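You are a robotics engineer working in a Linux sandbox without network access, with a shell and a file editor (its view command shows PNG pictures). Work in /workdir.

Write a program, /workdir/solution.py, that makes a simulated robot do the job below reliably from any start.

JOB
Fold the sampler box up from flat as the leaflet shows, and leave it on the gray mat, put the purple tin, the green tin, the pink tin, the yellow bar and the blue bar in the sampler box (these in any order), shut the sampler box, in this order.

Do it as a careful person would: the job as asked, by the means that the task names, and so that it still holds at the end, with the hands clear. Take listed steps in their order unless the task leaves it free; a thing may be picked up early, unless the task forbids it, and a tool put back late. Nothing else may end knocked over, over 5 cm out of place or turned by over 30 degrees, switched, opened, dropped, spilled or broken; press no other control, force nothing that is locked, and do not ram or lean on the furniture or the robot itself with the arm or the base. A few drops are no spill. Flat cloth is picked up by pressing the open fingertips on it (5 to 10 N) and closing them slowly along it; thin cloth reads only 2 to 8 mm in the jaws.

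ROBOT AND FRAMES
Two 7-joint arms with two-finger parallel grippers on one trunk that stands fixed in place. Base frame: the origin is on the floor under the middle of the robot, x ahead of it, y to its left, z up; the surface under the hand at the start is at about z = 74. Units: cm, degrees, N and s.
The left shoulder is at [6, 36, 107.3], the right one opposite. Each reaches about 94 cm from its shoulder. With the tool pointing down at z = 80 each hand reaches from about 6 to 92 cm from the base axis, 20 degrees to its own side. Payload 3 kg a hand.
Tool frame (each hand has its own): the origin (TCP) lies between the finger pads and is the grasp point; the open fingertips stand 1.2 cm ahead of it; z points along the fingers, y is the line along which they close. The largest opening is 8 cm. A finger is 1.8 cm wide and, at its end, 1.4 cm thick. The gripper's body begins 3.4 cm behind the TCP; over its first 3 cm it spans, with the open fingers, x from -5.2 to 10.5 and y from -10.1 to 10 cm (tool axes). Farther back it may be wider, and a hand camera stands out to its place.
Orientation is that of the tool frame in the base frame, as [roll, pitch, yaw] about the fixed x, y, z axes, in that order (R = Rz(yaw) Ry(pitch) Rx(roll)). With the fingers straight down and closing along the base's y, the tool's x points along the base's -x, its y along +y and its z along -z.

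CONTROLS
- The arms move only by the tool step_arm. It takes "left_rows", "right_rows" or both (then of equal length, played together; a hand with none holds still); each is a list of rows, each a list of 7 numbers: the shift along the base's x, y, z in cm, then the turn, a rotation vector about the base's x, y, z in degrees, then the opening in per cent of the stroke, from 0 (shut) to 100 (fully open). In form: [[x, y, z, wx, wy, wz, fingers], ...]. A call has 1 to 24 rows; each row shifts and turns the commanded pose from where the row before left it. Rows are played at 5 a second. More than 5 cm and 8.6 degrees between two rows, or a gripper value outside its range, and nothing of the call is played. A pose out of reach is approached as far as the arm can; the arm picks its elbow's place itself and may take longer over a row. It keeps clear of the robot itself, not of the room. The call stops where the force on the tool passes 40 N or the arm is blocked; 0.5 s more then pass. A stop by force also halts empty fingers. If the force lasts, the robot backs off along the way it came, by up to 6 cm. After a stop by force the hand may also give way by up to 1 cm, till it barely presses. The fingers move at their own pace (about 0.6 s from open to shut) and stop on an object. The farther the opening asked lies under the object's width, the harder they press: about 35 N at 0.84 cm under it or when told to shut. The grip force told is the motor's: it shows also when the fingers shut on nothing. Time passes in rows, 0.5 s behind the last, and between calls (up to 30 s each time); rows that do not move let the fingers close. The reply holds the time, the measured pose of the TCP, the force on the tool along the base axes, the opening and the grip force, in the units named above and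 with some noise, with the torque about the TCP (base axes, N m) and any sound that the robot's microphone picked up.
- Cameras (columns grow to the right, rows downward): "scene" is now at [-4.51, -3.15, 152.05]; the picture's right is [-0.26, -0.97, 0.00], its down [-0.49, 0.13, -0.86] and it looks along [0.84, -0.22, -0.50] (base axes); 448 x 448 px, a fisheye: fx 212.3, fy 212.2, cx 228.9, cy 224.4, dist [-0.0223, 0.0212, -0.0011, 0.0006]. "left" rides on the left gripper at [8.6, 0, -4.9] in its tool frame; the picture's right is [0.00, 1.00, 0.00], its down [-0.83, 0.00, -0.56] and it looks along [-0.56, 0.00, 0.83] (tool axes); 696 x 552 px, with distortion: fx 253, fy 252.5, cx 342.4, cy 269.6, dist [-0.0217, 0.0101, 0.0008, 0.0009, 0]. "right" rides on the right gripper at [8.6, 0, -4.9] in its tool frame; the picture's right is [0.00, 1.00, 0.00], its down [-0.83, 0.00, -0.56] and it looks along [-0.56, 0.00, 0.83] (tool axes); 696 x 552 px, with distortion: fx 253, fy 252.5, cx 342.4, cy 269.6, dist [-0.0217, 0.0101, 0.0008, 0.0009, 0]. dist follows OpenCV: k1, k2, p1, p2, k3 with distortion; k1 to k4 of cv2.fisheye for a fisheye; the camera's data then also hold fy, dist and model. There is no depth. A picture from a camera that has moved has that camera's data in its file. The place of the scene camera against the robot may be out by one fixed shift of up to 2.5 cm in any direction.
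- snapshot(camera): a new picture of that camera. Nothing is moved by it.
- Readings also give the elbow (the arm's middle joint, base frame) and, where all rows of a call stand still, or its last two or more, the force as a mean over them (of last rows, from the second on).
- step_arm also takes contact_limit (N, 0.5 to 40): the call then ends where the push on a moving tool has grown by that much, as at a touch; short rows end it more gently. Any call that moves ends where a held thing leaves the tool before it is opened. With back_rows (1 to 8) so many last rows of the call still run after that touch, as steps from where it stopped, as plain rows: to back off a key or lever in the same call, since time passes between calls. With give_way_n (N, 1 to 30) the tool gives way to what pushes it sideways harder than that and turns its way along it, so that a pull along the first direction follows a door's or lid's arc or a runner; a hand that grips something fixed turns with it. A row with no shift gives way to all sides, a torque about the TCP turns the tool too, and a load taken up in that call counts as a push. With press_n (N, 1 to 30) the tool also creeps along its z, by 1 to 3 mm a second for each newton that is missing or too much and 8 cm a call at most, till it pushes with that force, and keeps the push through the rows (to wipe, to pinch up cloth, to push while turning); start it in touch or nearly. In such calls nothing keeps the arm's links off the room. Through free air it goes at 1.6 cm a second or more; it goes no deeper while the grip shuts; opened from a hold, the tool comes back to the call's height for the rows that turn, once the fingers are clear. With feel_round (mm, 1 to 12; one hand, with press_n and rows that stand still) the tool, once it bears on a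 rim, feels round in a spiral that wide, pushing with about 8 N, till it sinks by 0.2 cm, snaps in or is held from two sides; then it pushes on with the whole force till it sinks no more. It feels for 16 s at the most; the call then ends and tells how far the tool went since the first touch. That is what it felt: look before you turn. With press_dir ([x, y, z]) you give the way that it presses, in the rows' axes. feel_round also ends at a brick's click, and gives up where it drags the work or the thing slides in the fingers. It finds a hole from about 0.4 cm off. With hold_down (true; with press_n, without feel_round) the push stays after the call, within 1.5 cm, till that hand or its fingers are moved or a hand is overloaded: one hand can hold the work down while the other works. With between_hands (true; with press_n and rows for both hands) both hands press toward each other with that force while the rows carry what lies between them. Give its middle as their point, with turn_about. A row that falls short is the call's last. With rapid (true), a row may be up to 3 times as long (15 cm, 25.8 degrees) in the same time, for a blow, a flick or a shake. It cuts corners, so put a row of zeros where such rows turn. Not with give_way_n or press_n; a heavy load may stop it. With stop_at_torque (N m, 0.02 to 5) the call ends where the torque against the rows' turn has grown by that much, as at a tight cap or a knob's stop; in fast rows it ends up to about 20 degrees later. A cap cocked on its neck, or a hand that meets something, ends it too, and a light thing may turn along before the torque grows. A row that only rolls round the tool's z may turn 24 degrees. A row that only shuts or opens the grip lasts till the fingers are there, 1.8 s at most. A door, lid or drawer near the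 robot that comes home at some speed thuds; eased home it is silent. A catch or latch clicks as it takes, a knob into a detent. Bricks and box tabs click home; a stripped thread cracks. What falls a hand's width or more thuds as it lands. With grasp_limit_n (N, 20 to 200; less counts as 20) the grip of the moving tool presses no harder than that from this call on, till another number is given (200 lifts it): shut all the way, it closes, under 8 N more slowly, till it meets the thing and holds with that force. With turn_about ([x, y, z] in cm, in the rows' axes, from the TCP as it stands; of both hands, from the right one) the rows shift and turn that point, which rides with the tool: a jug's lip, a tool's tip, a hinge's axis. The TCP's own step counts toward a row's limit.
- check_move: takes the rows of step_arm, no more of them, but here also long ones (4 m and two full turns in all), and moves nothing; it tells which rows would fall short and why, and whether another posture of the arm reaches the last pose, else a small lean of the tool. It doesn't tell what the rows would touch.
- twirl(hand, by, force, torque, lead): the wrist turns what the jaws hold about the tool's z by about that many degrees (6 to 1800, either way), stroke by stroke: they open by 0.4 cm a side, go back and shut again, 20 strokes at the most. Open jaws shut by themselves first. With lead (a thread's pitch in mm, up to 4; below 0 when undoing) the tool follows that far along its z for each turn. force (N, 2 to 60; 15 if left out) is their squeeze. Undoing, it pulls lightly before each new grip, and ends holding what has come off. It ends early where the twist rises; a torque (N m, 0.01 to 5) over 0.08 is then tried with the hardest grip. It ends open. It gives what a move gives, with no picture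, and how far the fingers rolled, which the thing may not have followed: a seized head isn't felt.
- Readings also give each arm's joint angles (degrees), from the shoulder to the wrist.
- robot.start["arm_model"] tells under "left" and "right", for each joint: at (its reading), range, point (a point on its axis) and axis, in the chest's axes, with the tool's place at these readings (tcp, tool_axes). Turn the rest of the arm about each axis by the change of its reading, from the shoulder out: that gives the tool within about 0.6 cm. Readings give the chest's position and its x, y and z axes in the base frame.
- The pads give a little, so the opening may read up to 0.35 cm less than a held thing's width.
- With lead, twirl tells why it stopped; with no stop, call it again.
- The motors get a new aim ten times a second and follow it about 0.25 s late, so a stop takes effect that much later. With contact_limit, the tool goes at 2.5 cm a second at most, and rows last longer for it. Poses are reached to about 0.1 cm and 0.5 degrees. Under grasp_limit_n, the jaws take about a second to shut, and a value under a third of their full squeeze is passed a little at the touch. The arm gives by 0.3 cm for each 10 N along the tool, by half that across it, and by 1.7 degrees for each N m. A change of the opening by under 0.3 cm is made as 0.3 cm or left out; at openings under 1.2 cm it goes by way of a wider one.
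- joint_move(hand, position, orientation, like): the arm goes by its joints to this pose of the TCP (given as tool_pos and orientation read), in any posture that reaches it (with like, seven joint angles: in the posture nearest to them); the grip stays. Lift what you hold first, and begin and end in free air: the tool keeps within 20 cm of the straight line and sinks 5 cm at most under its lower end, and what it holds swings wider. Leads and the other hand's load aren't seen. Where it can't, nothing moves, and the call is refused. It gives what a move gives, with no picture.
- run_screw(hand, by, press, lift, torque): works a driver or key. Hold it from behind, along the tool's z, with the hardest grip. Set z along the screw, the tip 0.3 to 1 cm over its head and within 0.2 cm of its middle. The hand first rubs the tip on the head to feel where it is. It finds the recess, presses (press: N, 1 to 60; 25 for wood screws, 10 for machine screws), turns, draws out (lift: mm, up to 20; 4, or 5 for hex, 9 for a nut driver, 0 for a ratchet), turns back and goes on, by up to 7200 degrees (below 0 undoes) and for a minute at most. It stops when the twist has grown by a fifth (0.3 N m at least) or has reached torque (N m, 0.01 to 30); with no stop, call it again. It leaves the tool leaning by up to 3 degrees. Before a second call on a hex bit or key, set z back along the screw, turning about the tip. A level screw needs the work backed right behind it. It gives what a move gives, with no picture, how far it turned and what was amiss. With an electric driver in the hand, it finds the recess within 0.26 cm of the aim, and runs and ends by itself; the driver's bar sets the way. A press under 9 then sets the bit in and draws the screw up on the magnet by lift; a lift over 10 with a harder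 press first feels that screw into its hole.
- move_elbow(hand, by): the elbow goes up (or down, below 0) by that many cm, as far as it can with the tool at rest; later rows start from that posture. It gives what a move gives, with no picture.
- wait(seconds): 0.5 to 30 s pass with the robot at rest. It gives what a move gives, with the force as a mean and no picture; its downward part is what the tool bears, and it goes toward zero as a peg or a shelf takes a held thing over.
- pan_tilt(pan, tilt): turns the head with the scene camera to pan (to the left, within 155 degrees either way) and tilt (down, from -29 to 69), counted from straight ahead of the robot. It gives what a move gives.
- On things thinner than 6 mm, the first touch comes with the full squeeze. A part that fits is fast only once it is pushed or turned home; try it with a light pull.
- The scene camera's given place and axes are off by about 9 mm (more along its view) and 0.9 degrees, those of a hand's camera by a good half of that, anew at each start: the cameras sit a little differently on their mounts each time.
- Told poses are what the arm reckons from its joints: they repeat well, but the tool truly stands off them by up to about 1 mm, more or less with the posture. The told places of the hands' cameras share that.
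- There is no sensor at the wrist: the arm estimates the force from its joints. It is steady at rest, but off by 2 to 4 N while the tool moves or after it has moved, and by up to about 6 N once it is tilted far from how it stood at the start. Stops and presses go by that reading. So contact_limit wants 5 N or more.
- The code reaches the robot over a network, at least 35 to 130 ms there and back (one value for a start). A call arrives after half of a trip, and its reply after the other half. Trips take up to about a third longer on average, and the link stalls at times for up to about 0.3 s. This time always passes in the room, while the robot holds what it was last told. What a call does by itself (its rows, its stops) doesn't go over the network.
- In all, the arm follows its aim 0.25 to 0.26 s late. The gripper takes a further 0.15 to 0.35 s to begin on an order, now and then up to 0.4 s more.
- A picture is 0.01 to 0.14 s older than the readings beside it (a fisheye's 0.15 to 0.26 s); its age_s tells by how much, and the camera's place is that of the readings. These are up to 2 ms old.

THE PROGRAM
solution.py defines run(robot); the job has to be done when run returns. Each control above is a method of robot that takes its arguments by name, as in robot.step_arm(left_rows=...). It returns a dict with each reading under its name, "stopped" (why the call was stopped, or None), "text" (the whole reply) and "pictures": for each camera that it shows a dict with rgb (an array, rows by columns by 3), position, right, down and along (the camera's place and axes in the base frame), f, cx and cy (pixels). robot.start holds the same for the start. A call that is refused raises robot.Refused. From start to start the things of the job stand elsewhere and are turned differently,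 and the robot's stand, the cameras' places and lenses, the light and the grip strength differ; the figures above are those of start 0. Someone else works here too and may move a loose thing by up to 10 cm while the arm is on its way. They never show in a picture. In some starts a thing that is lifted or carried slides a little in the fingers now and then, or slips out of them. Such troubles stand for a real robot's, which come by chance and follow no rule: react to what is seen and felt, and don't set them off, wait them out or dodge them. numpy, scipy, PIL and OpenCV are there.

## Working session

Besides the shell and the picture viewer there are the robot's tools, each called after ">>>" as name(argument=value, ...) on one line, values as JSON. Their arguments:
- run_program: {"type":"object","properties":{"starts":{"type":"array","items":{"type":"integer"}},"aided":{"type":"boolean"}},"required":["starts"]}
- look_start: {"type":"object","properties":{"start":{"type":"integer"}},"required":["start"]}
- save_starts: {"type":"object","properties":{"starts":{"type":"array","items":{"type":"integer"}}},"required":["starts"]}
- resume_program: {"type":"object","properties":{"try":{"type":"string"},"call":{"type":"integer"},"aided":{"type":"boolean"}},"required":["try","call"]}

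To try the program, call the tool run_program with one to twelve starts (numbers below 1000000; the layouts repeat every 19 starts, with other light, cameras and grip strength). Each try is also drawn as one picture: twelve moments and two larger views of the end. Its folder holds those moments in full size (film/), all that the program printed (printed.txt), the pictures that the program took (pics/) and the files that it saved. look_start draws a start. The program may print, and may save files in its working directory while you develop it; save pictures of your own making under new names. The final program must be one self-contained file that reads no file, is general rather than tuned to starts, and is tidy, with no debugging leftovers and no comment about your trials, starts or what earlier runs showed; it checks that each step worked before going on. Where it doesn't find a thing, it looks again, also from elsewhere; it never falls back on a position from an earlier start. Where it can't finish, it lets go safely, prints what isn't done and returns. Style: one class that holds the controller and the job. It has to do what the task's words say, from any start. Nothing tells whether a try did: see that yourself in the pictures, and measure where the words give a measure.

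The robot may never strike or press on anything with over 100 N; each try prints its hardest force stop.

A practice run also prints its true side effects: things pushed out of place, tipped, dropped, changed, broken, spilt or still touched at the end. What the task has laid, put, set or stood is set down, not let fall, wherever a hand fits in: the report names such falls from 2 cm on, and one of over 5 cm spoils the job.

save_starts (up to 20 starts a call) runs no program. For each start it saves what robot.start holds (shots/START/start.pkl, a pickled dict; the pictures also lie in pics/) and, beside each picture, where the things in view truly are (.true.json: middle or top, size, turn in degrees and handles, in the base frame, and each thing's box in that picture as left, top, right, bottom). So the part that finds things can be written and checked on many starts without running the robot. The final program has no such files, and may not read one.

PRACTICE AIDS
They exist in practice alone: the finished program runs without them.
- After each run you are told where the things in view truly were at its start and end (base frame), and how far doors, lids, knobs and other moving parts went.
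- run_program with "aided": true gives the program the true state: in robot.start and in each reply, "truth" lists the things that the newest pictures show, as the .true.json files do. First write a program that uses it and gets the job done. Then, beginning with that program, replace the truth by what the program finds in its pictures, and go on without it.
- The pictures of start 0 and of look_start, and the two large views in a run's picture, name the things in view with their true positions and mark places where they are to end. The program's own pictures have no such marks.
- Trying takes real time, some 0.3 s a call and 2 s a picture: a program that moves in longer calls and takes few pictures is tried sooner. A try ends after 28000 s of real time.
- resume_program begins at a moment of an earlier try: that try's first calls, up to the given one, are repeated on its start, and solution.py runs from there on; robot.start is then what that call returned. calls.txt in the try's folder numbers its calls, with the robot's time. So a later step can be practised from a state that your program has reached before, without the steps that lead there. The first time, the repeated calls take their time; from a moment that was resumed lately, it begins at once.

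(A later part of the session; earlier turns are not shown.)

>>> run_program(starts=[11,16,0], aided=true)

```text
start 11: the program ran to its end; ended at 34 s after 32 calls; force stops 1, the hardest at 40 N; side effects: sampler is still touched; sampler lid is still touched; picture: runs/046_start11/film.png
truly, at the start (base frame, cm): sampler box middle [50.0, -8.2, 74.2], turned 169.0 degrees; gray mat top [52.1, -11.0, 74.0], turned -90.0 degrees; purple tin middle [48.4, 17.7, 75.9], turned -141.0 degrees; sampler box inside top [50.0, -8.3, 74.3], turned 169.0 degrees; green tin middle [42.8, 24.8, 75.9], turned -141.0 degrees; pink tin middle [37.2, 31.8, 75.9], turned -141.0 degrees; yellow bar middle [51.8, 25.6, 75.9], turned -141.0 degrees; blue bar middle [45.6, 33.4, 75.9], turned -141.0 degrees; cream prep board middle [45.7, 27.1, 74.5], turned -141.0 degrees; sampler box right side middle [38.4, -5.9, 74.2], turned to -0.0 degrees (shut 90.0, open 0.0); sampler box right front ear middle [40.5, 4.1, 74.2], turned to -0.0 degrees (shut 90.0, open 0.0); sampler box right back ear middle [36.5, -15.8, 74.2], turned to 0.0 degrees (shut 90.0, open 0.0); sampler box front wall middle [52.0, 1.8, 74.2], turned to -0.0 degrees (shut 90.0, open 0.0); sampler box wall top middle [52.6, 4.7, 74.2], turned to -0.0 degrees (shut 90.0, open 0.0); sampler box back wall middle [48.0, -18.2, 74.2], turned to -0.0 degrees (shut 90.0, open 0.0); sampler box inner wall middle [53.1, 7.5, 74.2], turned to -0.0 degrees (shut 90.0, open 0.0)
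truly, at the end (base frame, cm): sampler box middle [46.1, -14.1, 74.2], turned 176.0 degrees; gray mat top [52.1, -11.0, 74.0], turned -90.0 degrees; sampler box inside top [46.1, -14.3, 74.3], turned 176.0 degrees; green tin middle [42.8, 24.8, 75.9], turned -141.0 degrees; pink tin middle [37.2, 31.8, 75.9], turned -141.0 degrees; yellow bar middle [51.8, 25.6, 75.9], turned -141.0 degrees; blue bar middle [45.6, 33.4, 75.9], turned -141.0 degrees; sampler box back wall middle [45.4, -24.3, 74.2], turned to -0.0 degrees (shut 90.0, open 0.0); sampler box lid middle [44.7, -34.0, 74.2], turned to 0.0 degrees (shut 90.0, open 0.0); sampler box left back ear middle [57.1, -25.1, 74.2], turned to 0.0 degrees (shut 90.0, open 0.0); sampler box right back ear middle [33.7, -23.4, 74.2], turned to 0.0 degrees (shut 90.0, open 0.0); sampler box right front ear middle [35.1, -3.1, 74.2], turned to 0.0 degrees (shut 90.0, open 0.0); sampler box right side middle [34.3, -13.3, 74.2], turned to 0.0 degrees (shut 90.0, open 0.0); sampler box left lid wing middle [55.4, -35.1, 74.2], turned to 0.0 degrees (shut 90.0, open 0.0); sampler box right lid wing middle [33.9, -33.6, 74.2], turned to 0.0 degrees (shut 90.0, open 0.0); sampler box left side middle [57.8, -15.0, 74.2], turned to 0.0 degrees (shut 90.0, open 0.0)
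truly, parts that move: sampler box right side turns from 90 (shut) to 0 (open) degrees: -0 at the start, -0 to -0 on the way, 0 at the end; sampler box right front ear turns from 90 (shut) to 0 (open) degrees: -0 at the start, -0 to -0 on the way, 0 at the end; sampler box right back ear turns from 90 (shut) to 0 (open) degrees: 0 at the start, 0 to 0 on the way, 0 at the end; sampler box front wall turns from 90 (shut) to 0 (open) degrees: -0 at the start, -0 to -0 on the way, -0 at the end; sampler box wall top turns from 90 (shut) to 0 (open) degrees: -0 at the start, -0 to -0 on the way, 0 at the end; sampler box back wall turns from 90 (shut) to 0 (open) degrees: -0 at the start, -0 to -0 on the way, -0 at the end; sampler box inner wall turns from 90 (shut) to 0 (open) degrees: -0 at the start, -0 to -0 on the way, 0 at the end; sampler box lid flap turns from 90 (shut) to 0 (open) degrees: 0 at the start, 0 to 0 on the way, 0 at the end
  MOVED sampler box [-2.1 -4.   0. ] t=12
  MOVED sampler box [-1.  -1.4  0. ] t=14
== survey t=27 box 0.0 0.0 y-0 q6=4| L 3.0 -10.0 14.0 F -0 1 -0 g8.0 | R 3.0 16.0 14.0 F 1 1 1 g8.0 | 
  STOP t=34 stopped in row 2 (right hand): the force on the tool passed its limit at 40 N (the readings are from after the stop); the commanded pose is now the me
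FAILED near side t=34 box 0.0 0.0 y-0 q6=6| L 13.4 -5.6 10.1 F 1 2 0 g0.0 | R -0.1 11.5 0.3 F 0 0 2 g8.0 |

start 16: the program ran to its end; ended at 456 s after 274 calls; force stops 1, the hardest at 102 N; side effects: sampler flap is still touched; sample tin2 was dropped, not set down; pink tin was let fall 5 cm into its place; blue bar was let fall 4 cm into its place; picture: runs/046_start16/film.png
truly, at the start (base frame, cm): sampler box middle [60.3, -7.4, 74.2], turned -164.0 degrees; gray mat top [67.1, -6.0, 74.0], turned -90.0 degrees; purple tin middle [73.9, 38.8, 75.9], turned -10.0 degrees; sampler box inside top [60.4, -7.5, 74.3], turned -164.0 degrees; green tin middle [72.3, 29.9, 75.9], turned -10.0 degrees; pink tin middle [70.7, 21.1, 75.9], turned -10.0 degrees; yellow bar middle [65.7, 36.2, 75.9], turned -10.0 degrees; blue bar middle [63.9, 26.4, 75.9], turned -10.0 degrees; sampler box back wall middle [63.1, -17.2, 74.2], turned to -0.0 degrees (shut 90.0, open 0.0); sampler box lid middle [65.7, -26.6, 74.2], turned to 0.0 degrees (shut 90.0, open 0.0); sampler box right back ear middle [51.7, -20.3, 74.2], turned to 0.0 degrees (shut 90.0, open 0.0); sampler box left back ear middle [74.4, -14.0, 74.2], turned to 0.0 degrees (shut 90.0, open 0.0); sampler box right side middle [49.0, -10.5, 74.2], turned to 0.0 degrees (shut 90.0, open 0.0); sampler box right lid wing middle [55.4, -29.8, 74.2], turned to 0.0 degrees (shut 90.0, open 0.0); sampler box left side middle [71.7, -4.2, 74.2], turned to -0.0 degrees (shut 90.0, open 0.0); sampler box left lid wing middle [76.1, -24.0, 74.2], turned to 0.0 degrees (shut 90.0, open 0.0)
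truly, at the end (base frame, cm): sampler box middle [61.2, -19.5, 74.2], turned -177.0 degrees; gray mat top [67.1, -6.0, 74.0], turned -90.0 degrees; purple tin middle [61.2, -18.4, 75.2], turned -11.0 degrees; sampler box inside top [61.2, -19.7, 74.3], turned -177.0 degrees; green tin middle [58.1, -23.5, 75.2], turned -9.0 degrees; pink tin middle [65.9, -18.8, 77.0], turned -9.0 degrees; yellow bar middle [56.0, -18.1, 75.2], turned -88.0 degrees; blue bar middle [66.1, -17.5, 75.2], turned -87.0 degrees; sampler box lid flap middle [62.6, -48.2, 75.6], turned to 41.7 degrees (shut 90.0, open 0.0); sampler box inner wall middle [60.7, -7.7, 78.2], turned to 48.7 degrees (shut 90.0, open 0.0); sampler box wall top middle [60.6, -6.7, 75.6], turned to 52.9 degrees (shut 90.0, open 0.0); sampler box front wall middle [60.8, -9.4, 74.8], turned to 13.0 degrees (shut 90.0, open 0.0); sampler box right front ear middle [54.2, -12.4, 77.2], turned to 87.5 degrees (shut 90.0, open 0.0); sampler box left front ear middle [67.6, -11.4, 77.2], turned to 80.1 degrees (shut 90.0, open 0.0); sampler box lid middle [62.2, -39.4, 74.2], turned to -0.3 degrees (shut 90.0, open 0.0); sampler box left lid wing middle [70.8, -39.4, 76.2], turned to 94.3 degrees (shut 90.0, open 0.0)
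truly, parts that move: sampler box back wall turns from 90 (shut) to 0 (open) degrees: -0 at the start, -0.6 to 2.3 on the way, 0 at the end; sampler box lid turns from 90 (shut) to 0 (open) degrees: 0 at the start, -0.3 to 1.4 on the way, -0.3 at the end; sampler box right back ear turns from 90 (shut) to 0 (open) degrees: 0 at the start, -6.8 to 172 on the way, 94.2 at the end; sampler box left back ear turns from 90 (shut) to 0 (open) degrees: 0 at the start, -8.4 to 172 on the way, 94.9 at the end; sampler box right side turns from 90 (shut) to 0 (open) degrees: 0 at the start, 0 to 139.2 on the way, 80.3 at the end; sampler box right lid wing turns from 90 (shut) to 0 (open) degrees: 0 at the start, 0 to 166 on the way, 93.1 at the end; sampler box left side turns from 90 (shut) to 0 (open) degrees: -0 at the start, -0 to 140 on the way, 80.9 at the end; sampler box left lid wing turns from 90 (shut) to 0 (open) degrees: 0 at the start, 0 to 168.7 on the way, 94.3 at the end
7 0.7 F 3 -5 25 g8.0 | R 6.7 23.6 1.0 F -1 -1 3 g0.0 | nW=166
== near wing t=278 box -0.0 -0.1 y1 q6=22| L -1.5 14.6 7.3 F 2 -3 -0 g8.0 | R 12.1 23.7 9.0 F 0 0 -0 g0.0 | nW=93
one t=294 box -0.1 0.0 y-1 q6=24| L 1.7 14.8 0.7 F 7 -5 25 g8.0 | R -15.2 23.6 0.5 F -0 -0 1 g0.0 | fW=9
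two t=297 box -0.1 0.0 y-1 q6=24| L 1.7 14.8 0.7 F 7 -5 25 g8.0 | R -11.4 23.6 3.7 F -4 -1 3 g0.0 | fW=72
end t=300 box -0.1 0.0 y-1 q6=24| L 1.7 14.8 0.7 F 7 -6 25 g8.0 | R -6.8 23.6 0.8 F -1 0 3 g0.0 | fW=169
== far wing t=307 box -0.0 -0.1 y-1 q6=24| L 1.8 14.7 7.6 F 1 -3 1 g8.0 | R -12.2 23.6 9.1 F -1 -1 -1 g0.0 | fW=94
one t=324 box -0.2 0.0 y-0 q6=17| L -2.1 15.8 0.7 F 7 -8 26 g8.0 | R 5.5 33.6 0.4 F 0 -0 1 g0.0 | FL=8
two t=328 box -0.2 0.0 y-0 q6=21| L -2.1 15.8 0.7 F 8 -9 26 g8.0 | R 5.5 29.7 3.7 F -1 3 2 g0.0 | FL=74
end t=330 box -0.2 0.0 y-0 q6=28| L -2.1 15.8 0.7 F 8 -8 26 g8.0 | R 5.5 26.5 2.3 F 0 2 2 g0.0 | FL=123
== flap t=339 box 0.0 0.0 y-0 q6=27| L 0.1 -12.0 13.9 F 0 -1 -2 g8.0 | R 0.1 22.0 14.0 F 1 0 -0 g8.0 | FL=62
== flap t=339 box 0.0 0.0 y-0 q6=99| L 0.1 -12.0 13.9 F 0 -1 -2 g8.0 | R 0.1 22.0 14.0 F 1 0 -0 g8.0 | 
  MOVED sampler box [ 0.2 -3.8  0. ] t=344
  MOVED sampler box [ 0.2 -1.5  0. ] t=348
  MOVED sampler box [ 0.4 -5.4  0. ] t=352
back t=357 box -0.2 5.6 y0 q6=22| L -0.0 -7.2 0.7 F 4 -4 15 g0.9 | R -0.0 5.8 17.2 F 1 2 1 g2.0 | IW=61 WT=50 FW=0 fFE=80
== back t=362 box 0.0 0.0 y0 q6=39| L 0.2 -12.9 9.0 F 1 -1 0 g4.0 | R 0.1 21.3 7.6 F 0 0 1 g2.0 | IW=48 FW=14
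yellow bar in hand [-0.01  0.01  1.09] tilt 0 gap 3.54
blue bar in hand [0.06 0.05 1.1 ] tilt 0 gap 3.54
  NOTE left hand out of reach, approached as far as the arm can: row 3 (row 3: the arm is stretched; short by 1.7 cm and 0.0 degrees)
  MOVED blue bar [ 0.   0.  -3.8] t=400
purple tin in hand [ 0.04 -0.1   1.02] tilt 1 gap 4.1
green tin in hand [0.06 0.04 0.85] tilt 0 gap 4.1
  NOTE left hand out of reach, approached as far as the arm can: row 14 (row 14: the arm is stretched; short by 0.7 cm and 0.0 degrees)
pink tin in hand [-0.05  0.04  0.86] tilt 0 gap 4.1
  MOVED pink tin [ 0.8  0.  -5.4] t=451
== items t=451 box 0.0 0.0 y0 q6=29| L -4.0 -0.6 16.1 F 1 -1 1 g4.9 | R 0.2 21.3 7.6 F -1 2 1 g2.0 | FW=11
  STOP t=456 stopped in row 4 (right hand): the force on the tool passed its limit at 102 N (the readings are from after the stop); the commanded pose is now the m
FAILED shut t=456 box -0.0 -0.1 y0 q6=28| L -0.0 -11.5 7.0 F 0 -1 -0 g8.0 | R -0.1 28.0 2.4 F 0 -1 1 g1.0 | FL=42 WT=53 FW=13

start 0: the program ran to its end; ended at 194 s after 118 calls; force stops 1, the hardest at 40 N; side effects: sampler right back ear is still touched; sampler left back ear is still touched; picture: runs/046_start0/film.png
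truly, at the start (base frame, cm): sampler box middle [57.6, -7.1, 74.2], turned -158.0 degrees; gray mat top [62.1, -11.0, 74.0], turned -90.0 degrees; purple tin middle [60.6, 37.3, 75.9], turned 34.0 degrees; sampler box inside top [57.7, -7.2, 74.3], turned -158.0 degrees; green tin middle [65.7, 29.9, 75.9], turned 34.0 degrees; pink tin middle [70.7, 22.4, 75.9], turned 34.0 degrees; yellow bar middle [56.6, 29.8, 75.9], turned 34.0 degrees; blue bar middle [62.2, 21.5, 75.9], turned 34.0 degrees; sampler box back wall middle [61.4, -16.6, 74.2], turned to -0.0 degrees (shut 90.0, open 0.0); sampler box left back ear middle [72.3, -12.2, 74.2], turned to 0.0 degrees (shut 90.0, open 0.0); sampler box left side middle [68.6, -2.7, 74.2], turned to 0.0 degrees (shut 90.0, open 0.0); cream prep board middle [62.6, 27.8, 74.5], turned 34.0 degrees; sampler box lid middle [65.0, -25.6, 74.2], turned to 0.0 degrees (shut 90.0, open 0.0); box leaflet middle [90.1, -11.0, 87.3], turned -90.0 degrees; sampler box left lid wing middle [75.1, -22.0, 74.2], turned to 0.0 degrees (shut 90.0, open 0.0); sampler box right back ear middle [50.5, -20.8, 74.2], turned to 0.0 degrees (shut 90.0, open 0.0)
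truly, at the end (base frame, cm): sampler box middle [54.5, -13.9, 74.2], turned -177.0 degrees; gray mat top [62.1, -11.0, 74.0], turned -90.0 degrees; purple tin middle [60.6, 37.3, 75.9], turned 34.0 degrees; sampler box inside top [54.5, -14.1, 74.3], turned -177.0 degrees; green tin middle [65.7, 29.9, 75.9], turned 34.0 degrees; pink tin middle [70.7, 22.4, 75.9], turned 34.0 degrees; yellow bar middle [56.6, 29.8, 75.9], turned 34.0 degrees; blue bar middle [62.2, 21.5, 75.9], turned 34.0 degrees; sampler box back wall middle [55.0, -24.1, 74.2], turned to 0.0 degrees (shut 90.0, open 0.0); sampler box left back ear middle [61.3, -20.4, 77.0], turned to 100.2 degrees (shut 90.0, open 0.0); sampler box right back ear middle [48.4, -21.2, 76.9], turned to 97.3 degrees (shut 90.0, open 0.0); sampler box inner wall middle [53.7, 2.0, 74.8], turned to 7.9 degrees (shut 90.0, open 0.0); sampler box wall top middle [53.8, -0.8, 74.2], turned to 4.9 degrees (shut 90.0, open 0.0); sampler box left side middle [63.8, -13.5, 76.8], turned to 85.6 degrees (shut 90.0, open 0.0); sampler box right side middle [45.2, -14.4, 76.8], turned to 86.3 degrees (shut 90.0, open 0.0); sampler box front wall middle [54.0, -3.7, 74.2], turned to -0.0 degrees (shut 90.0, open 0.0)
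truly, parts that move: sampler box back wall turns from 90 (shut) to 0 (open) degrees: -0 at the start, -0.4 to -0 on the way, 0 at the end; sampler box left back ear turns from 90 (shut) to 0 (open) degrees: 0 at the start, -9.8 to 172 on the way, 100.2 at the end; sampler box left side turns from 90 (shut) to 0 (open) degrees: 0 at the start, 0 to 140.7 on the way, 85.6 at the end; sampler box lid turns from 90 (shut) to 0 (open) degrees: 0 at the start, 0 to 0 on the way, -0 at the end; sampler box left lid wing turns from 90 (shut) to 0 (open) degrees: 0 at the start, 0 to 0.1 on the way, 0.1 at the end; sampler box right back ear turns from 90 (shut) to 0 (open) degrees: 0 at the start, -5.4 to 172 on the way, 97.3 at the end; sampler box right lid wing turns from 90 (shut) to 0 (open) degrees: 0 at the start, 0 to 0.1 on the way, 0.1 at the end; sampler box lid flap turns from 90 (shut) to 0 (open) degrees: 0 at the start, 0 to 0 on the way, 0 at the end
8.0 | fBE=1 nBE=1 nS=3
two t=47 box -0.4 -0.1 y-1 q6=16| L 12.1 -5.5 4.5 F 4 -1 4 g0.0 | R -0.3 11.5 0.3 F -1 3 26 g8.0 | nS=66
end t=50 box -0.4 -0.1 y-1 q6=16| L 7.1 -5.4 2.8 F 2 0 7 g0.0 | R -0.3 11.5 0.3 F -0 3 25 g8.0 | nBE=-3 nS=138 nFE=-3
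== near side t=58 box -0.3 -0.1 y0 q6=16| L 13.0 -5.5 9.9 F 0 0 0 g0.0 | R 0.1 11.5 8.8 F 1 0 0 g8.0 | nBE=-1 nS=80 nFE=-1
one t=73 box 0.1 0.1 y-0 q6=28| L 0.0 -11.4 0.2 F 5 -4 25 g8.0 | R -16.5 5.5 0.6 F 0 -2 0 g0.0 | fS=8
two t=77 box 0.1 0.1 y-0 q6=28| L 0.0 -11.4 0.2 F 5 -3 24 g8.0 | R -12.0 5.5 4.5 F -1 0 0 g0.0 | fS=72
end t=80 box 0.1 0.1 y-0 q6=28| L 0.0 -11.4 0.2 F 5 -3 24 g8.0 | R -7.3 5.5 2.9 F -3 -3 7 g0.0 | fBE=-5 fS=139 fFE=-5
== far side t=91 box 0.0 0.0 y0 q6=28| L -0.0 -12.0 14.0 F 1 1 2 g8.0 | R -0.2 22.0 14.1 F -0 -1 0 g8.0 | fBE=-0 fS=81 fFE=-0
== far side t=91 box 0.0 0.0 y0 q6=99| L -0.0 -12.0 14.0 F 1 1 2 g8.0 | R -0.2 22.0 14.1 F -0 -1 0 g8.0 | 
pinch t=104 box -0.1 0.1 y1 q6=26| L -9.0 -3.9 3.1 F -3 0 0 g0.8 | R -9.4 5.1 3.0 F 3 0 1 g0.2 | fS=90 fFE=172
== far front ear t=110 box -0.2 -0.1 y-0 q6=26| L -8.7 -8.9 8.9 F -1 1 1 g5.0 | R -9.3 5.0 8.9 F -1 -1 1 g3.0 | fS=81 fFE=95
pinch t=127 box 0.0 0.0 y0 q6=26| L -9.1 -5.0 3.0 F -1 -1 6 g0.2 | R -8.9 3.9 3.1 F -0 0 -1 g0.8 | fBE=172 fS=90 fFE=90
== far back ear t=132 box 0.0 0.0 y0 q6=27| L -9.1 -5.0 8.9 F -1 1 1 g3.0 | R -8.9 9.0 9.0 F 0 -0 -1 g5.0 | fBE=97 fS=82
== shift t=132 box 0.0 0.0 y0 q6=99| L -9.1 -5.0 8.9 F -1 1 1 g3.0 | R -8.9 9.0 9.0 F 0 -0 -1 g5.0 | 
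pinch t=147 box 0.3 0.2 y-1 q6=8| L 9.0 -3.9 3.2 F 2 1 1 g0.8 | R 9.4 5.1 3.0 F -4 -1 0 g0.2 | nS=90 nFE=172
== near front ear t=152 box 0.4 -0.0 y1 q6=8| L 8.7 -8.9 9.0 F -0 0 -0 g5.0 | R 9.5 5.1 9.0 F 1 -1 1 g3.0 | nS=80 nFE=94
pinch t=167 box 0.1 -0.0 y-1 q6=5| L 9.2 -5.0 3.0 F 4 0 2 g0.2 | R 8.9 3.9 3.2 F -4 -1 0 g0.8 | nBE=172 nS=90 nFE=91
== near back ear t=174 box 0.0 0.0 y0 q6=6| L -0.1 -12.0 14.1 F -1 1 0 g8.0 | R 0.1 21.9 14.0 F -0 0 -1 g8.0 | nBE=95 nS=80
== near back ear t=174 box 0.0 0.0 y0 q6=99| L -0.1 -12.0 14.1 F -1 1 0 g8.0 | R 0.1 21.9 14.0 F -0 0 -1 g8.0 | 
one t=193 box -0.1 0.0 y0 q6=14| L 5.7 -20.9 0.6 F 0 0 1 g0.0 | R -0.2 6.8 0.7 F 3 1 21 g0.0 | fBE=101 fS=87 nBE=97 IW=8 WT=5 nS=88
  STOP t=194 stopped in row 5 (left hand): the force on the tool passed its limit at 40 N (the readings are from after the stop); the commanded pose is now the mea
FAILED roll t=194 box -0.1 0.0 y0 q6=14| L 5.9 -20.8 0.0 F 0 -1 1 g0.0 | R -0.2 6.8 0.8 F 1 -1 2 g0.0 | fS=86 nS=86
```

```bash
cd /workdir && cat runs/046_start16/printed.txt | cut -c1-220 | sed -n 1,200p | grep -n "" | sed -n 20,70p; tail -12 runs/046_start11/calls.txt | cut -c1-400; tail -8 runs/046_start0/calls.txt | cut -c1-600
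```

```text
20:== near back ear t=176 box 0.0 0.0 y0 q6=9| L 0.1 -12.0 14.1 F 1 -0 -0 g8.0 | R 0.1 22.0 14.1 F 0 -1 -2 g8.0 | nBE=95 nS=81
21:== near back ear t=176 box 0.0 0.0 y0 q6=99| L 0.1 -12.0 14.1 F 1 -0 -0 g8.0 | R 0.1 22.0 14.1 F 0 -1 -2 g8.0 | 
22:one t=195 box -0.1 0.1 y-0 q6=19| L 5.8 -20.9 0.6 F 1 -1 1 g0.0 | R -0.0 6.7 0.7 F 0 3 21 g0.0 | nBE=99 fBE=99 nS=87 fS=87 IW=7 WT=5
23:two t=202 box -0.1 0.1 y-0 q6=20| L 5.8 -14.2 8.3 F 1 -4 -2 g0.0 | R -0.0 6.7 0.7 F -1 3 21 g0.0 | IW=19 WT=17 FW=42
24:up t=205 box 0.0 0.0 y-0 t1 q6=9| L 5.7 -6.4 8.0 F 2 -5 0 g0.6 | R 0.0 6.7 0.7 F -0 4 21 g0.0 | WT=19 FW=90 nFE=90
25:on t=207 box 0.0 0.0 y-0 q6=8| L 5.7 -5.4 7.2 F 2 -5 10 g0.6 | R 0.0 6.6 0.7 F -1 3 20 g0.0 | IW=23 WT=34 nFE=92
26:creased t=212 box 0.0 0.0 y-0 q6=7| L 5.7 -5.1 6.1 F 3 -1 10 g0.5 | R 0.2 15.9 4.1 F 1 -1 -0 g8.0 | nBE=95 nS=90 IW=19 WT=95 FW=89
27:astride t=219 box 0.0 0.0 y-0 q6=7| L 5.8 -7.4 6.3 F 1 3 1 g7.7 | R 0.0 16.0 0.4 F 5 1 15 g8.0 | nS=86 IW=17 WT=76 FW=80 nFE=88
28:pads t=221 box 0.0 0.0 y-0 q6=21| L 5.8 -7.3 5.1 F -0 0 2 g7.4 | R 0.0 16.0 0.4 F 5 1 15 g8.0 | nS=90 IW=20 WT=87
29:pads t=223 box 0.0 0.0 y-0 q6=21| L 5.8 -6.8 4.0 F -0 1 4 g6.2 | R 0.0 16.0 0.4 F 4 1 15 g8.0 | IW=46 WT=74 FW=82 nFE=91
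30:pads t=224 box -0.1 0.0 y-0 q6=21| L 5.8 -6.4 3.0 F -1 0 4 g4.5 | R -0.0 16.0 0.4 F 4 -0 15 g8.0 | IW=59 WT=76 FW=86 nFE=89
31:pads t=225 box -0.1 0.0 y-0 q6=21| L 5.8 -6.5 2.2 F 1 1 4 g3.0 | R -0.0 16.0 0.4 F 4 0 15 g8.0 | IW=55 WT=94 FW=89
32:pads t=226 box -0.1 0.0 y-0 q6=21| L 5.8 -6.8 2.1 F 1 3 5 g1.9 | R -0.0 16.0 0.4 F 4 0 14 g8.0 | IW=64 WT=97
33:pads t=227 box -0.1 -0.1 y-0 q6=21| L 5.8 -6.9 2.0 F 1 5 6 g1.7 | R -0.0 16.0 0.4 F 1 -2 14 g8.0 | IW=73 WT=92
34:down t=230 box -0.1 -0.1 y-0 q6=21| L 5.8 -7.0 2.0 F 4 1 13 g1.6 | R -0.0 16.0 0.4 F 2 -2 16 g8.0 | IW=82 WT=85
35:down t=231 box -0.1 -0.1 y-0 q6=21| L 5.8 -7.0 2.0 F 5 1 19 g1.6 | R -0.0 16.0 0.4 F 2 -2 15 g8.0 | 
36:down t=232 box -0.1 -0.1 y-0 q6=21| L 5.8 -7.0 2.0 F 8 -1 25 g1.5 | R -0.0 16.0 0.4 F 1 -2 15 g8.0 | IW=83 WT=84 FW=90
37:down t=233 box -0.1 -0.1 y-0 q6=21| L 5.7 -7.0 2.0 F 9 -2 29 g1.6 | R -0.0 16.0 0.4 F 1 -2 15 g8.0 | nS=89 IW=84 WT=83 nFE=91
38:down t=234 box -0.1 -0.1 y-0 q6=21| L 5.7 -6.9 1.7 F 8 -2 31 g1.6 | R -0.0 16.0 0.4 F 1 -2 15 g8.0 | IW=86 WT=82
39:seat t=242 box -0.3 0.0 y-0 q6=21| L -0.1 -7.1 0.9 F 9 -6 29 g4.0 | R -0.1 16.0 0.4 F -2 -2 14 g8.0 | IW=68 WT=91 FW=91 nFE=92 fFE=92
40:== roll t=246 box 0.0 0.0 y-0 q6=30| L 0.2 -11.7 14.1 F -0 -0 1 g8.0 | R 0.4 22.4 14.0 F 0 0 0 g8.0 | BW=2 nS=85 IW=50 WT=55 FW=52 nFE=88 fFE=88
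41:== roll t=246 box 0.0 0.0 y-0 q6=99| L 0.2 -11.7 14.1 F -0 -0 1 g8.0 | R 0.4 22.4 14.0 F 0 0 0 g8.0 | 
42:one t=264 box -0.1 0.0 y1 q6=8| L -2.0 14.7 0.7 F 4 -5 26 g8.0 | R 15.3 23.6 0.5 F -1 -1 0 g0.0 | BW=-0 fBE=95 nS=81 nW=6 fS=81
43:two t=268 box -0.1 0.0 y1 q6=16| L -2.0 14.7 0.7 F 3 -5 26 g8.0 | R 11.3 23.6 3.7 F 3 0 2 g0.0 | nW=70
44:end t=271 box -0.1 0.0 y1 q6=17| L -2.0 14.7 0.7 F 3 -5 25 g8.0 | R 6.7 23.6 1.0 F -1 -1 3 g0.0 | nW=166
45:== near wing t=278 box -0.0 -0.1 y1 q6=22| L -1.5 14.6 7.3 F 2 -3 -0 g8.0 | R 12.1 23.7 9.0 F 0 0 -0 g0.0 | nW=93
46:one t=294 box -0.1 0.0 y-1 q6=24| L 1.7 14.8 0.7 F 7 -5 25 g8.0 | R -15.2 23.6 0.5 F -0 -0 1 g0.0 | fW=9
47:two t=297 box -0.1 0.0 y-1 q6=24| L 1.7 14.8 0.7 F 7 -5 25 g8.0 | R -11.4 23.6 3.7 F -4 -1 3 g0.0 | fW=72
48:end t=300 box -0.1 0.0 y-1 q6=24| L 1.7 14.8 0.7 F 7 -6 25 g8.0 | R -6.8 23.6 0.8 F -1 0 3 g0.0 | fW=169
49:== far wing t=307 box -0.0 -0.1 y-1 q6=24| L 1.8 14.7 7.6 F 1 -3 1 g8.0 | R -12.2 23.6 9.1 F -1 -1 -1 g0.0 | fW=94
50:one t=324 box -0.2 0.0 y-0 q6=17| L -2.1 15.8 0.7 F 7 -8 26 g8.0 | R 5.5 33.6 0.4 F 0 -0 1 g0.0 | FL=8
51:two t=328 box -0.2 0.0 y-0 q6=21| L -2.1 15.8 0.7 F 8 -9 26 g8.0 | R 5.5 29.7 3.7 F -1 3 2 g0.0 | FL=74
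52:end t=330 box -0.2 0.0 y-0 q6=28| L -2.1 15.8 0.7 F 8 -8 26 g8.0 | R 5.5 26.5 2.3 F 0 2 2 g0.0 | FL=123
53:== flap t=339 box 0.0 0.0 y-0 q6=27| L 0.1 -12.0 13.9 F 0 -1 -2 g8.0 | R 0.1 22.0 14.0 F 1 0 -0 g8.0 | FL=62
54:== flap t=339 box 0.0 0.0 y-0 q6=99| L 0.1 -12.0 13.9 F 0 -1 -2 g8.0 | R 0.1 22.0 14.0 F 1 0 -0 g8.0 | 
55:  MOVED sampler box [ 0.2 -3.8  0. ] t=344
56:  MOVED sampler box [ 0.2 -1.5  0. ] t=348
57:  MOVED sampler box [ 0.4 -5.4  0. ] t=352
58:back t=357 box -0.2 5.6 y0 q6=22| L -0.0 -7.2 0.7 F 4 -4 15 g0.9 | R -0.0 5.8 17.2 F 1 2 1 g2.0 | IW=61 WT=50 FW=0 fFE=80
59:== back t=362 box 0.0 0.0 y0 q6=39| L 0.2 -12.9 9.0 F 1 -1 0 g4.0 | R 0.1 21.3 7.6 F 0 0 1 g2.0 | IW=48 FW=14
60:yellow bar in hand [-0.01  0.01  1.09] tilt 0 gap 3.54
61:blue bar in hand [0.06 0.05 1.1 ] tilt 0 gap 3.54
62:  NOTE left hand out of reach, approached as far as the arm can: row 3 (row 3: the arm is stretched; short by 1.7 cm and 0.0 degrees)
63:  MOVED blue bar [ 0.   0.  -3.8] t=400
64:purple tin in hand [ 0.04 -0.1   1.02] tilt 1 gap 4.1
65:green tin in hand [0.06 0.04 0.85] tilt 0 gap 4.1
66:  NOTE left hand out of reach, approached as far as the arm can: row 14 (row 14: the arm is stretched; short by 0.7 cm and 0.0 degrees)
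67:pink tin in hand [-0.05  0.04  0.86] tilt 0 gap 4.1
68:  MOVED pink tin [ 0.8  0.  -5.4] t=451
69:== items t=451 box 0.0 0.0 y0 q6=29| L -4.0 -0.6 16.1 F 1 -1 1 g4.9 | R 0.2 21.3 7.6 F -1 2 1 g2.0 | FW=11
70:  STOP t=456 stopped in row 4 (right hand): the force on the tool passed its limit at 102 N (the readings are from after the stop); the commanded pose is now the m
21 23.4 s snapshot
22 23.5 s snapshot
23 26.6 s step_arm
24 26.8 s snapshot
25 26.9 s snapshot
26 30.3 s step_arm
27 30.4 s snapshot
28 30.6 s snapshot
29 32.5 s step_arm
30 33.5 s step_arm
31 33.7 s snapshot
32 33.9 s snapshot
111 183.6 s step_arm
112 185.2 s step_arm
113 186.5 s step_arm
114 191.9 s step_arm
115 192.9 s step_arm
116 194.3 s step_arm
117 194.4 s snapshot
118 194.4 s snapshot
```

View /workdir/runs/046_start16/film.png

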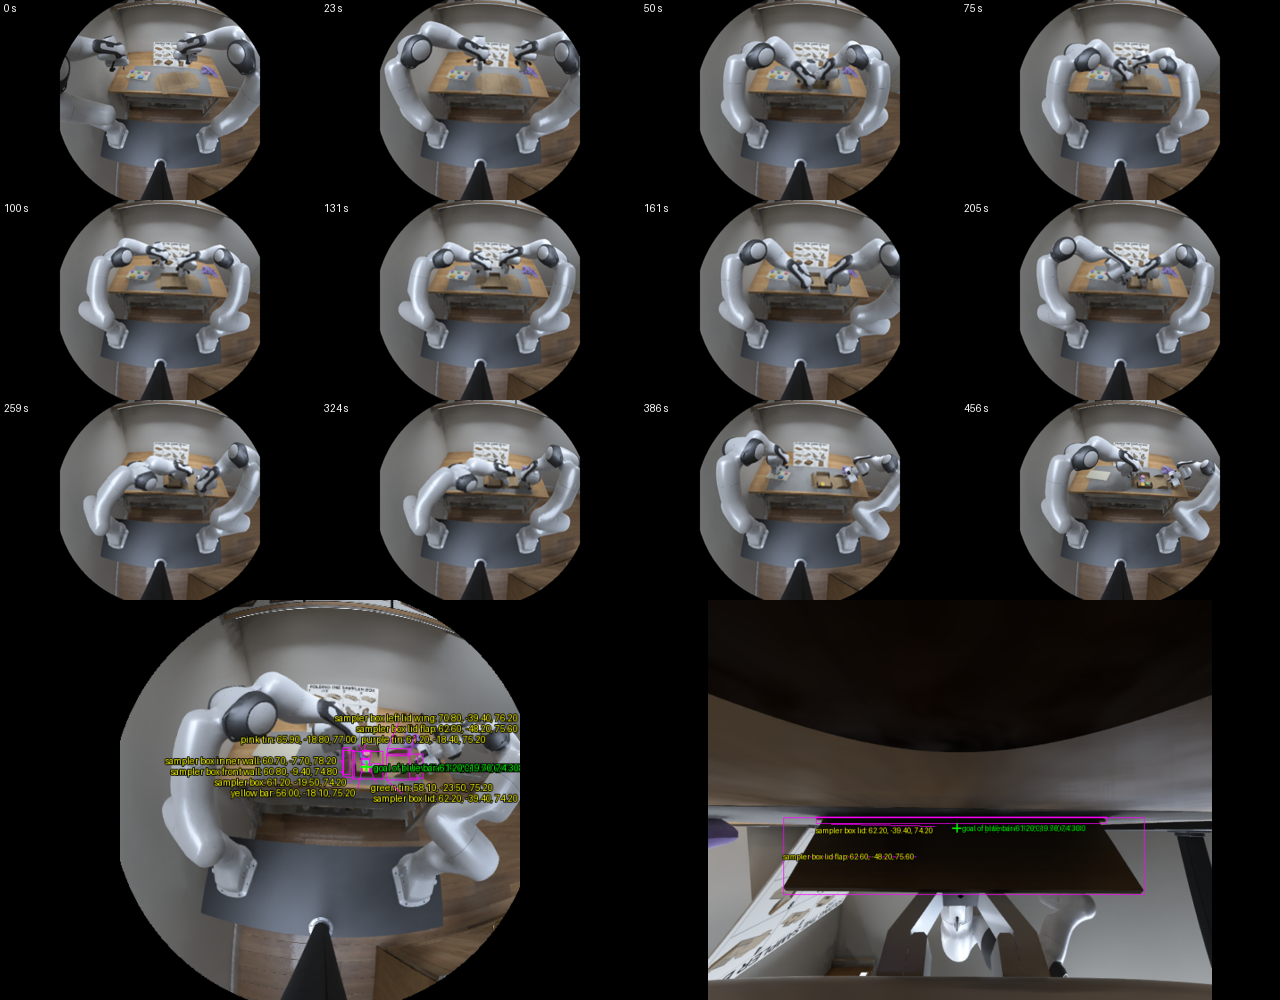

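```bash
cd /workdir && ls runs | tr '\n' ' '; echo; cut -c1-210 runs/034_start8/printed.txt | tail -32; grep -n "def roll" -A48 stages_045.py | cut -c1-220
```

```text
002_start0 003_start8 004_start8 005_start8 006_start8 007_start8 008_start8 009_start8 010_start8 011_start8 012_start8 013_start8 014_start8 015_start8 016_start8 017_start8 018_start8 019_start8 020_start8 021_start8 022_start8 023_start8 024_start8 025_start8 026_start8 027_start8 028_start8 029_start8 030_start8 031_start8 032_start8 033_start8 034_start8 035_start8 036_start8 037_start8 038_start8 039_start8 040_start8 041_start8 042_start8 043_start8 044_start8 045_start8 046_start0 046_start11 046_start16 
hold t=214 box 0.0 0.0 0.2 y182 t0| L 6.0 -5.4 6.1 F -3 5 16 g0.5 | FW=88 IW=30 RFE=90 RS=90 WT=98
b t=216 box 0.0 0.0 0.2 y182 t0| L 5.9 -4.8 6.7 F -1 2 1 g0.6 | FW=88 IW=22 RFE=92 RS=87 WT=75
b t=218 box 0.0 0.0 0.2 y182 t0| L 5.8 -4.2 6.1 F 0 -0 3 g0.6 | FW=83 IW=24 RFE=90 RS=85 WT=69
b t=220 box 0.0 0.0 0.2 y182 t0| L 5.8 -7.4 6.2 F -1 1 3 g7.7 | FW=78 IW=27 RFE=88 RS=86 WT=70
b t=221 box 0.0 0.0 0.2 y182 t0| L 5.8 -7.3 5.0 F -0 -1 6 g7.4 | FW=77 IW=32 RFE=89 RS=90 WT=79
b t=222 box 0.0 0.0 0.2 y182 t0| L 5.8 -6.8 3.9 F -2 2 8 g6.1 | FW=81 IW=61 RFE=92 RS=91 WT=62
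b t=223 box 0.0 0.0 0.2 y182 t0| L 5.7 -6.5 2.9 F -2 4 3 g4.6 | FW=86 IW=68 RFE=90 RS=90 WT=68
b t=224 box 0.0 0.0 0.2 y182 t0| L 5.8 -6.5 2.1 F -1 2 2 g2.9 | FW=88 IW=64 RFE=90 RS=89 WT=89
b t=225 box 0.0 0.0 0.1 y182 t0| L 5.8 -6.8 1.9 F -1 6 4 g1.8 | FW=89 IW=73 RFE=90 RS=89 WT=91
b t=226 box -0.0 -0.1 0.1 y182 t0| L 5.8 -7.0 1.9 F -2 10 8 g1.4 | FW=89 IW=88 RFE=90 RS=89 WT=81
shut t=228 box -0.1 -0.1 0.2 y182 t0| L 5.8 -7.3 1.9 F 0 1 10 g0.8 | FW=90 IW=107 RFE=90 RS=88 WT=73
down t=229 box -0.1 -0.1 0.2 y182 t0| L 5.8 -7.3 1.9 F 2 -1 17 g0.8 | FW=90 IW=107 RFE=90 RS=89 WT=73
down t=230 box -0.1 -0.1 0.2 y182 t0| L 5.8 -7.3 1.9 F 4 -3 23 g0.8 | FW=90 IW=104 RFE=90 RS=89 WT=76
  SOUND heard: click, click
down t=232 box -0.1 -0.1 0.2 y182 t0| L 5.7 -7.3 1.8 F 6 -5 28 g0.8 | FW=90 IW=97 RFE=90 RS=89 WT=83
open t=235 box -0.1 0.0 0.2 y182 t0| L 5.7 -7.3 1.8 F -1 1 1 g4.0 | FW=90 IW=96 RFE=90 RS=89 WT=83
up t=236 box -0.1 0.0 0.2 y182 t0| L 5.8 -7.5 7.6 F -1 -1 0 g4.0 | FW=90 IW=96 RFE=90 RS=89 WT=83
later t=242 box -0.1 0.0 0.2 y182 t0| L 5.8 -7.5 7.7 F -1 -1 0 g4.0 | FW=90 IW=96 RFE=90 RS=89 WT=83
85:    def roll(s,t,z=1.5,**k):
86-        return s.at((0,-7.7+.4*cos(t)-z*sin(t),.4*sin(t)+z*cos(t)),0,(0,-t),**k)
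87-    def under(s,b,over=2.5,lean=45,**k):
88-        edge=np.array([7.56+19.6*cos(b)+.15*sin(b),.17+19.6*sin(b)-.15*cos(b)])
89-        a=max(b,90-lean); c=edge-over*np.array([cos(a),sin(a)])+.9*np.array([cos(lean),-sin(lean)])
90-        return s.at((0,*c),90,(0,lean),**k)
91-    def items(s):
92-        plan=[('yellow bar',(5.1,-1.7),0),('blue bar',(-5.1,-1.7),0),('purple tin',(0,-1.2),0),('green tin',(3.3,3.8),-90),('pink tin',(-3.3,3.8),-90)]
93-        for name,(x,y),facing in plan:
94-            t=s.T[name]; w=3.6 if 'bar' in name else 4.2
95-            c=s.axes.T@(np.array(t['centre'])-s.origin)
96-            f=wrap(2*(t['yaw']-np.degrees(np.arctan2(s.axes[1,0],s.axes[0,0]))+(0 if t['size'][0]>t['size'][1] else 90)))/2 if 'bar' in name else facing
97-            print(name,t['size'],t['yaw'],f)
98-            s.go('left',[s.at((c[0],c[1],9),f,gap=w+2.4),s.at((c[0],c[1],c[2]-.2),f,step=2.5)])
99-            s.go('left',[dict(gap=0,rows=7)],grasp_limit_n=20); print('gap',s.now['left_finger_gap'])
100-            y0=1.6 if x==0 else y
101-            s.go('left',[s.at((c[0],c[1],8),f,step=3),s.at((x,y0,8),facing),s.at((x,y0,1.5),facing,step=2.2),s.at((x,y,1.2),facing,step=1)])
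102-            s.st('down',hands=['left'],only=('BW',))
103-            s.go('left',[dict(gap=w+.7,rows=4),dict(by=UP*8,step=2.5)]); s.snap('scene'); s.snap('left'); s.setbox()
104-    def shut(s):
105-        O=('BW','LID','FL','LW','RW','LBE','RBE')
106-        def st(t): s.st(t,only=O)
107-        at=lambda z,**k: s.at((0,-7.7,z),-90,(0,-35),**k)
108-        s.move(left=[at(10,gap=8),at(6.6,step=2),at(5.8,step=.4)],right=[s.under(30,-1,gap=2),s.under(33)])
109-        s.press('left',18); st('hold')
110-        s.go('right',[s.under(b,2.3) for b in np.linspace(40,96,10)]); st('up')
111-        def on(lam,sl=12.0,**k):
112-            e=90+lam; lean=np.clip(45*(180-e)/70,0,45); h=.125+.9*abs(cos(e-lean))
113-            return s.at((0,7.56+sl*cos(e)+h*sin(e),5.42+sl*sin(e)-h*cos(e)),90,(0,lean),**k)
114-        for lam in (20,35,50,60):
115-            s.go('right',[on(lam,step=1.2)],onward=True); st(lam)
116-        s.go('left',[dict(by=s.axes@[0,-2,3],step=1.5),s.at((0,-20,12),-90,(0,-20))]); st('off')
117-        for lam in (68,74,80,85,89):
118-            ok=s.go('right',[on(lam,step=.6)],onward=True,contact_limit=15); st(lam)
119-            if not ok: return
120-        s.go('right',[dict(rows=10)],press_n=20,press_dir=[0,0,-1]); st('press')
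121-        s.go('right',[dict(by=UP*10,step=1.5)]); s.snap('scene'); s.snap('right'); st('free'); s.wait(10); s.snap('right'); st('later')
122-    def raise_back(s):
123-        s.setbox()
124-        s.move(left=[dict(by=UP*2),s.roll(0,9,gap=4),s.roll(0,step=2)],right=[dict(by=UP*3),s.at((0,30,9),90,(0,20),gap=2),s.at((0,31.5,5),90,(0,45))])
125-        s.go('left',[dict(gap=0,rows=7)],grasp_limit_n=25)
126-        s.go('left',[s.roll(t) for t in (4,8,12,16)])
127-        s.go('right',[s.under(23,over=2.5,step=1.5)])
128-        s.go('left',[s.roll(t) for t in (12,8,4,0)]); s.press('left',15)
129-        s.go('right',[s.under(x,over=2.5-.7*x/90) for x in np.linspace(28,98,14)]); s.st('back',hands=['right'],only=('BW','LID','FL'))
130-        s.go('right',[s.under(x) for x in np.linspace(90,34,7)]+[dict(by=s.axes@[0,3,-1])])
131-        s.go('left',[dict(gap=4,rows=4),dict(by=UP*9,step=2)]); s.snap('left'); s.snap('scene'); s.setbox()
132-    def on(s,lam,sl=12.0,X=2,**k):
133-        e=90+lam; lean=np.clip(45*(190-e)/80,0,45); h=.125+.9*abs(cos(e-lean))
```

```bash
cd /workdir && awk '$2>174 && $2<248' runs/046_start16/calls.txt | tr '\n' ';'; ls runs/046_start16 | head -80 | tr '\n' ' '; du -sh runs/046_start16; df -h /workdir | tail -1
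```

```text
100 174.7 s step_arm;101 176.4 s step_arm;102 176.5 s snapshot;103 176.6 s snapshot;104 179.6 s step_arm;105 179.6 s snapshot;106 179.7 s snapshot;107 181.7 s step_arm;108 183.1 s step_arm;109 183.8 s step_arm;110 183.9 s snapshot;111 185.5 s step_arm;112 187.1 s step_arm;113 188.2 s step_arm;114 193.6 s step_arm;115 194.6 s step_arm;116 199.9 s step_arm;117 201.5 s step_arm;118 201.6 s snapshot;119 204.8 s step_arm;120 206.9 s step_arm;121 209.8 s step_arm;122 211.8 s step_arm;123 213.9 s step_arm;124 215.2 s step_arm;125 219.2 s step_arm;126 220.6 s step_arm;127 222.6 s step_arm;128 223.8 s step_arm;129 224.7 s step_arm;130 225.7 s step_arm;131 226.9 s step_arm;132 228.7 s step_arm;133 229.9 s step_arm;134 231.0 s step_arm;135 232.2 s step_arm;136 233.3 s step_arm;137 234.5 s step_arm;138 237.1 s step_arm;139 238.9 s step_arm;140 241.5 s step_arm;141 242.8 s step_arm;142 245.8 s step_arm;143 245.8 s snapshot;144 245.9 s snapshot;calls.txt film film.png look_0003.0_001.pkl look_0006.1_002.pkl look_0008.3_003.pkl look_0010.8_004.pkl look_0012.7_005.pkl look_0014.3_006.pkl look_0016.0_007.pkl look_0022.8_008.pkl look_0025.9_009.pkl look_0029.0_010.pkl look_0033.8_011.pkl look_0061.4_012.pkl look_0066.2_013.pkl look_0093.7_014.pkl look_0096.2_015.pkl look_0099.7_016.pkl look_0114.5_017.pkl look_0119.6_018.pkl look_0135.7_019.pkl look_0141.0_020.pkl look_0155.9_021.pkl look_0161.0_022.pkl look_0176.4_023.pkl look_0179.6_024.pkl look_0183.8_025.pkl look_0201.5_026.pkl look_0245.8_027.pkl look_0251.3_028.pkl look_0255.5_029.pkl look_0280.6_030.pkl look_0284.9_031.pkl look_0310.7_032.pkl look_0315.0_033.pkl look_0339.2_034.pkl look_0342.5_035.pkl look_0349.0_036.pkl look_0362.2_037.pkl look_0365.8_038.pkl look_0369.4_039.pkl look_0370.5_040.pkl look_0375.2_041.pkl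 look_0379.4_042.pkl look_0383.2_043.pkl look_0386.3_044.pkl look_0387.1_045.pkl look_0391.5_046.pkl look_0395.4_047.pkl look_0400.2_048.pkl look_0404.0_049.pkl look_0404.8_050.pkl look_0409.4_051.pkl look_0413.9_052.pkl look_0418.5_053.pkl look_0421.8_054.pkl look_0422.8_055.pkl look_0427.4_056.pkl look_0431.5_057.pkl look_0435.7_058.pkl look_0438.7_059.pkl look_0439.6_060.pkl look_0444.2_061.pkl look_0448.2_062.pkl look_0451.0_063.pkl look_0454.8_064.pkl look_0456.2_065.pkl pics printed.txt solution.py 83M	runs/046_start16
/dev/vda        252G  1.8G   80G   3% /
```

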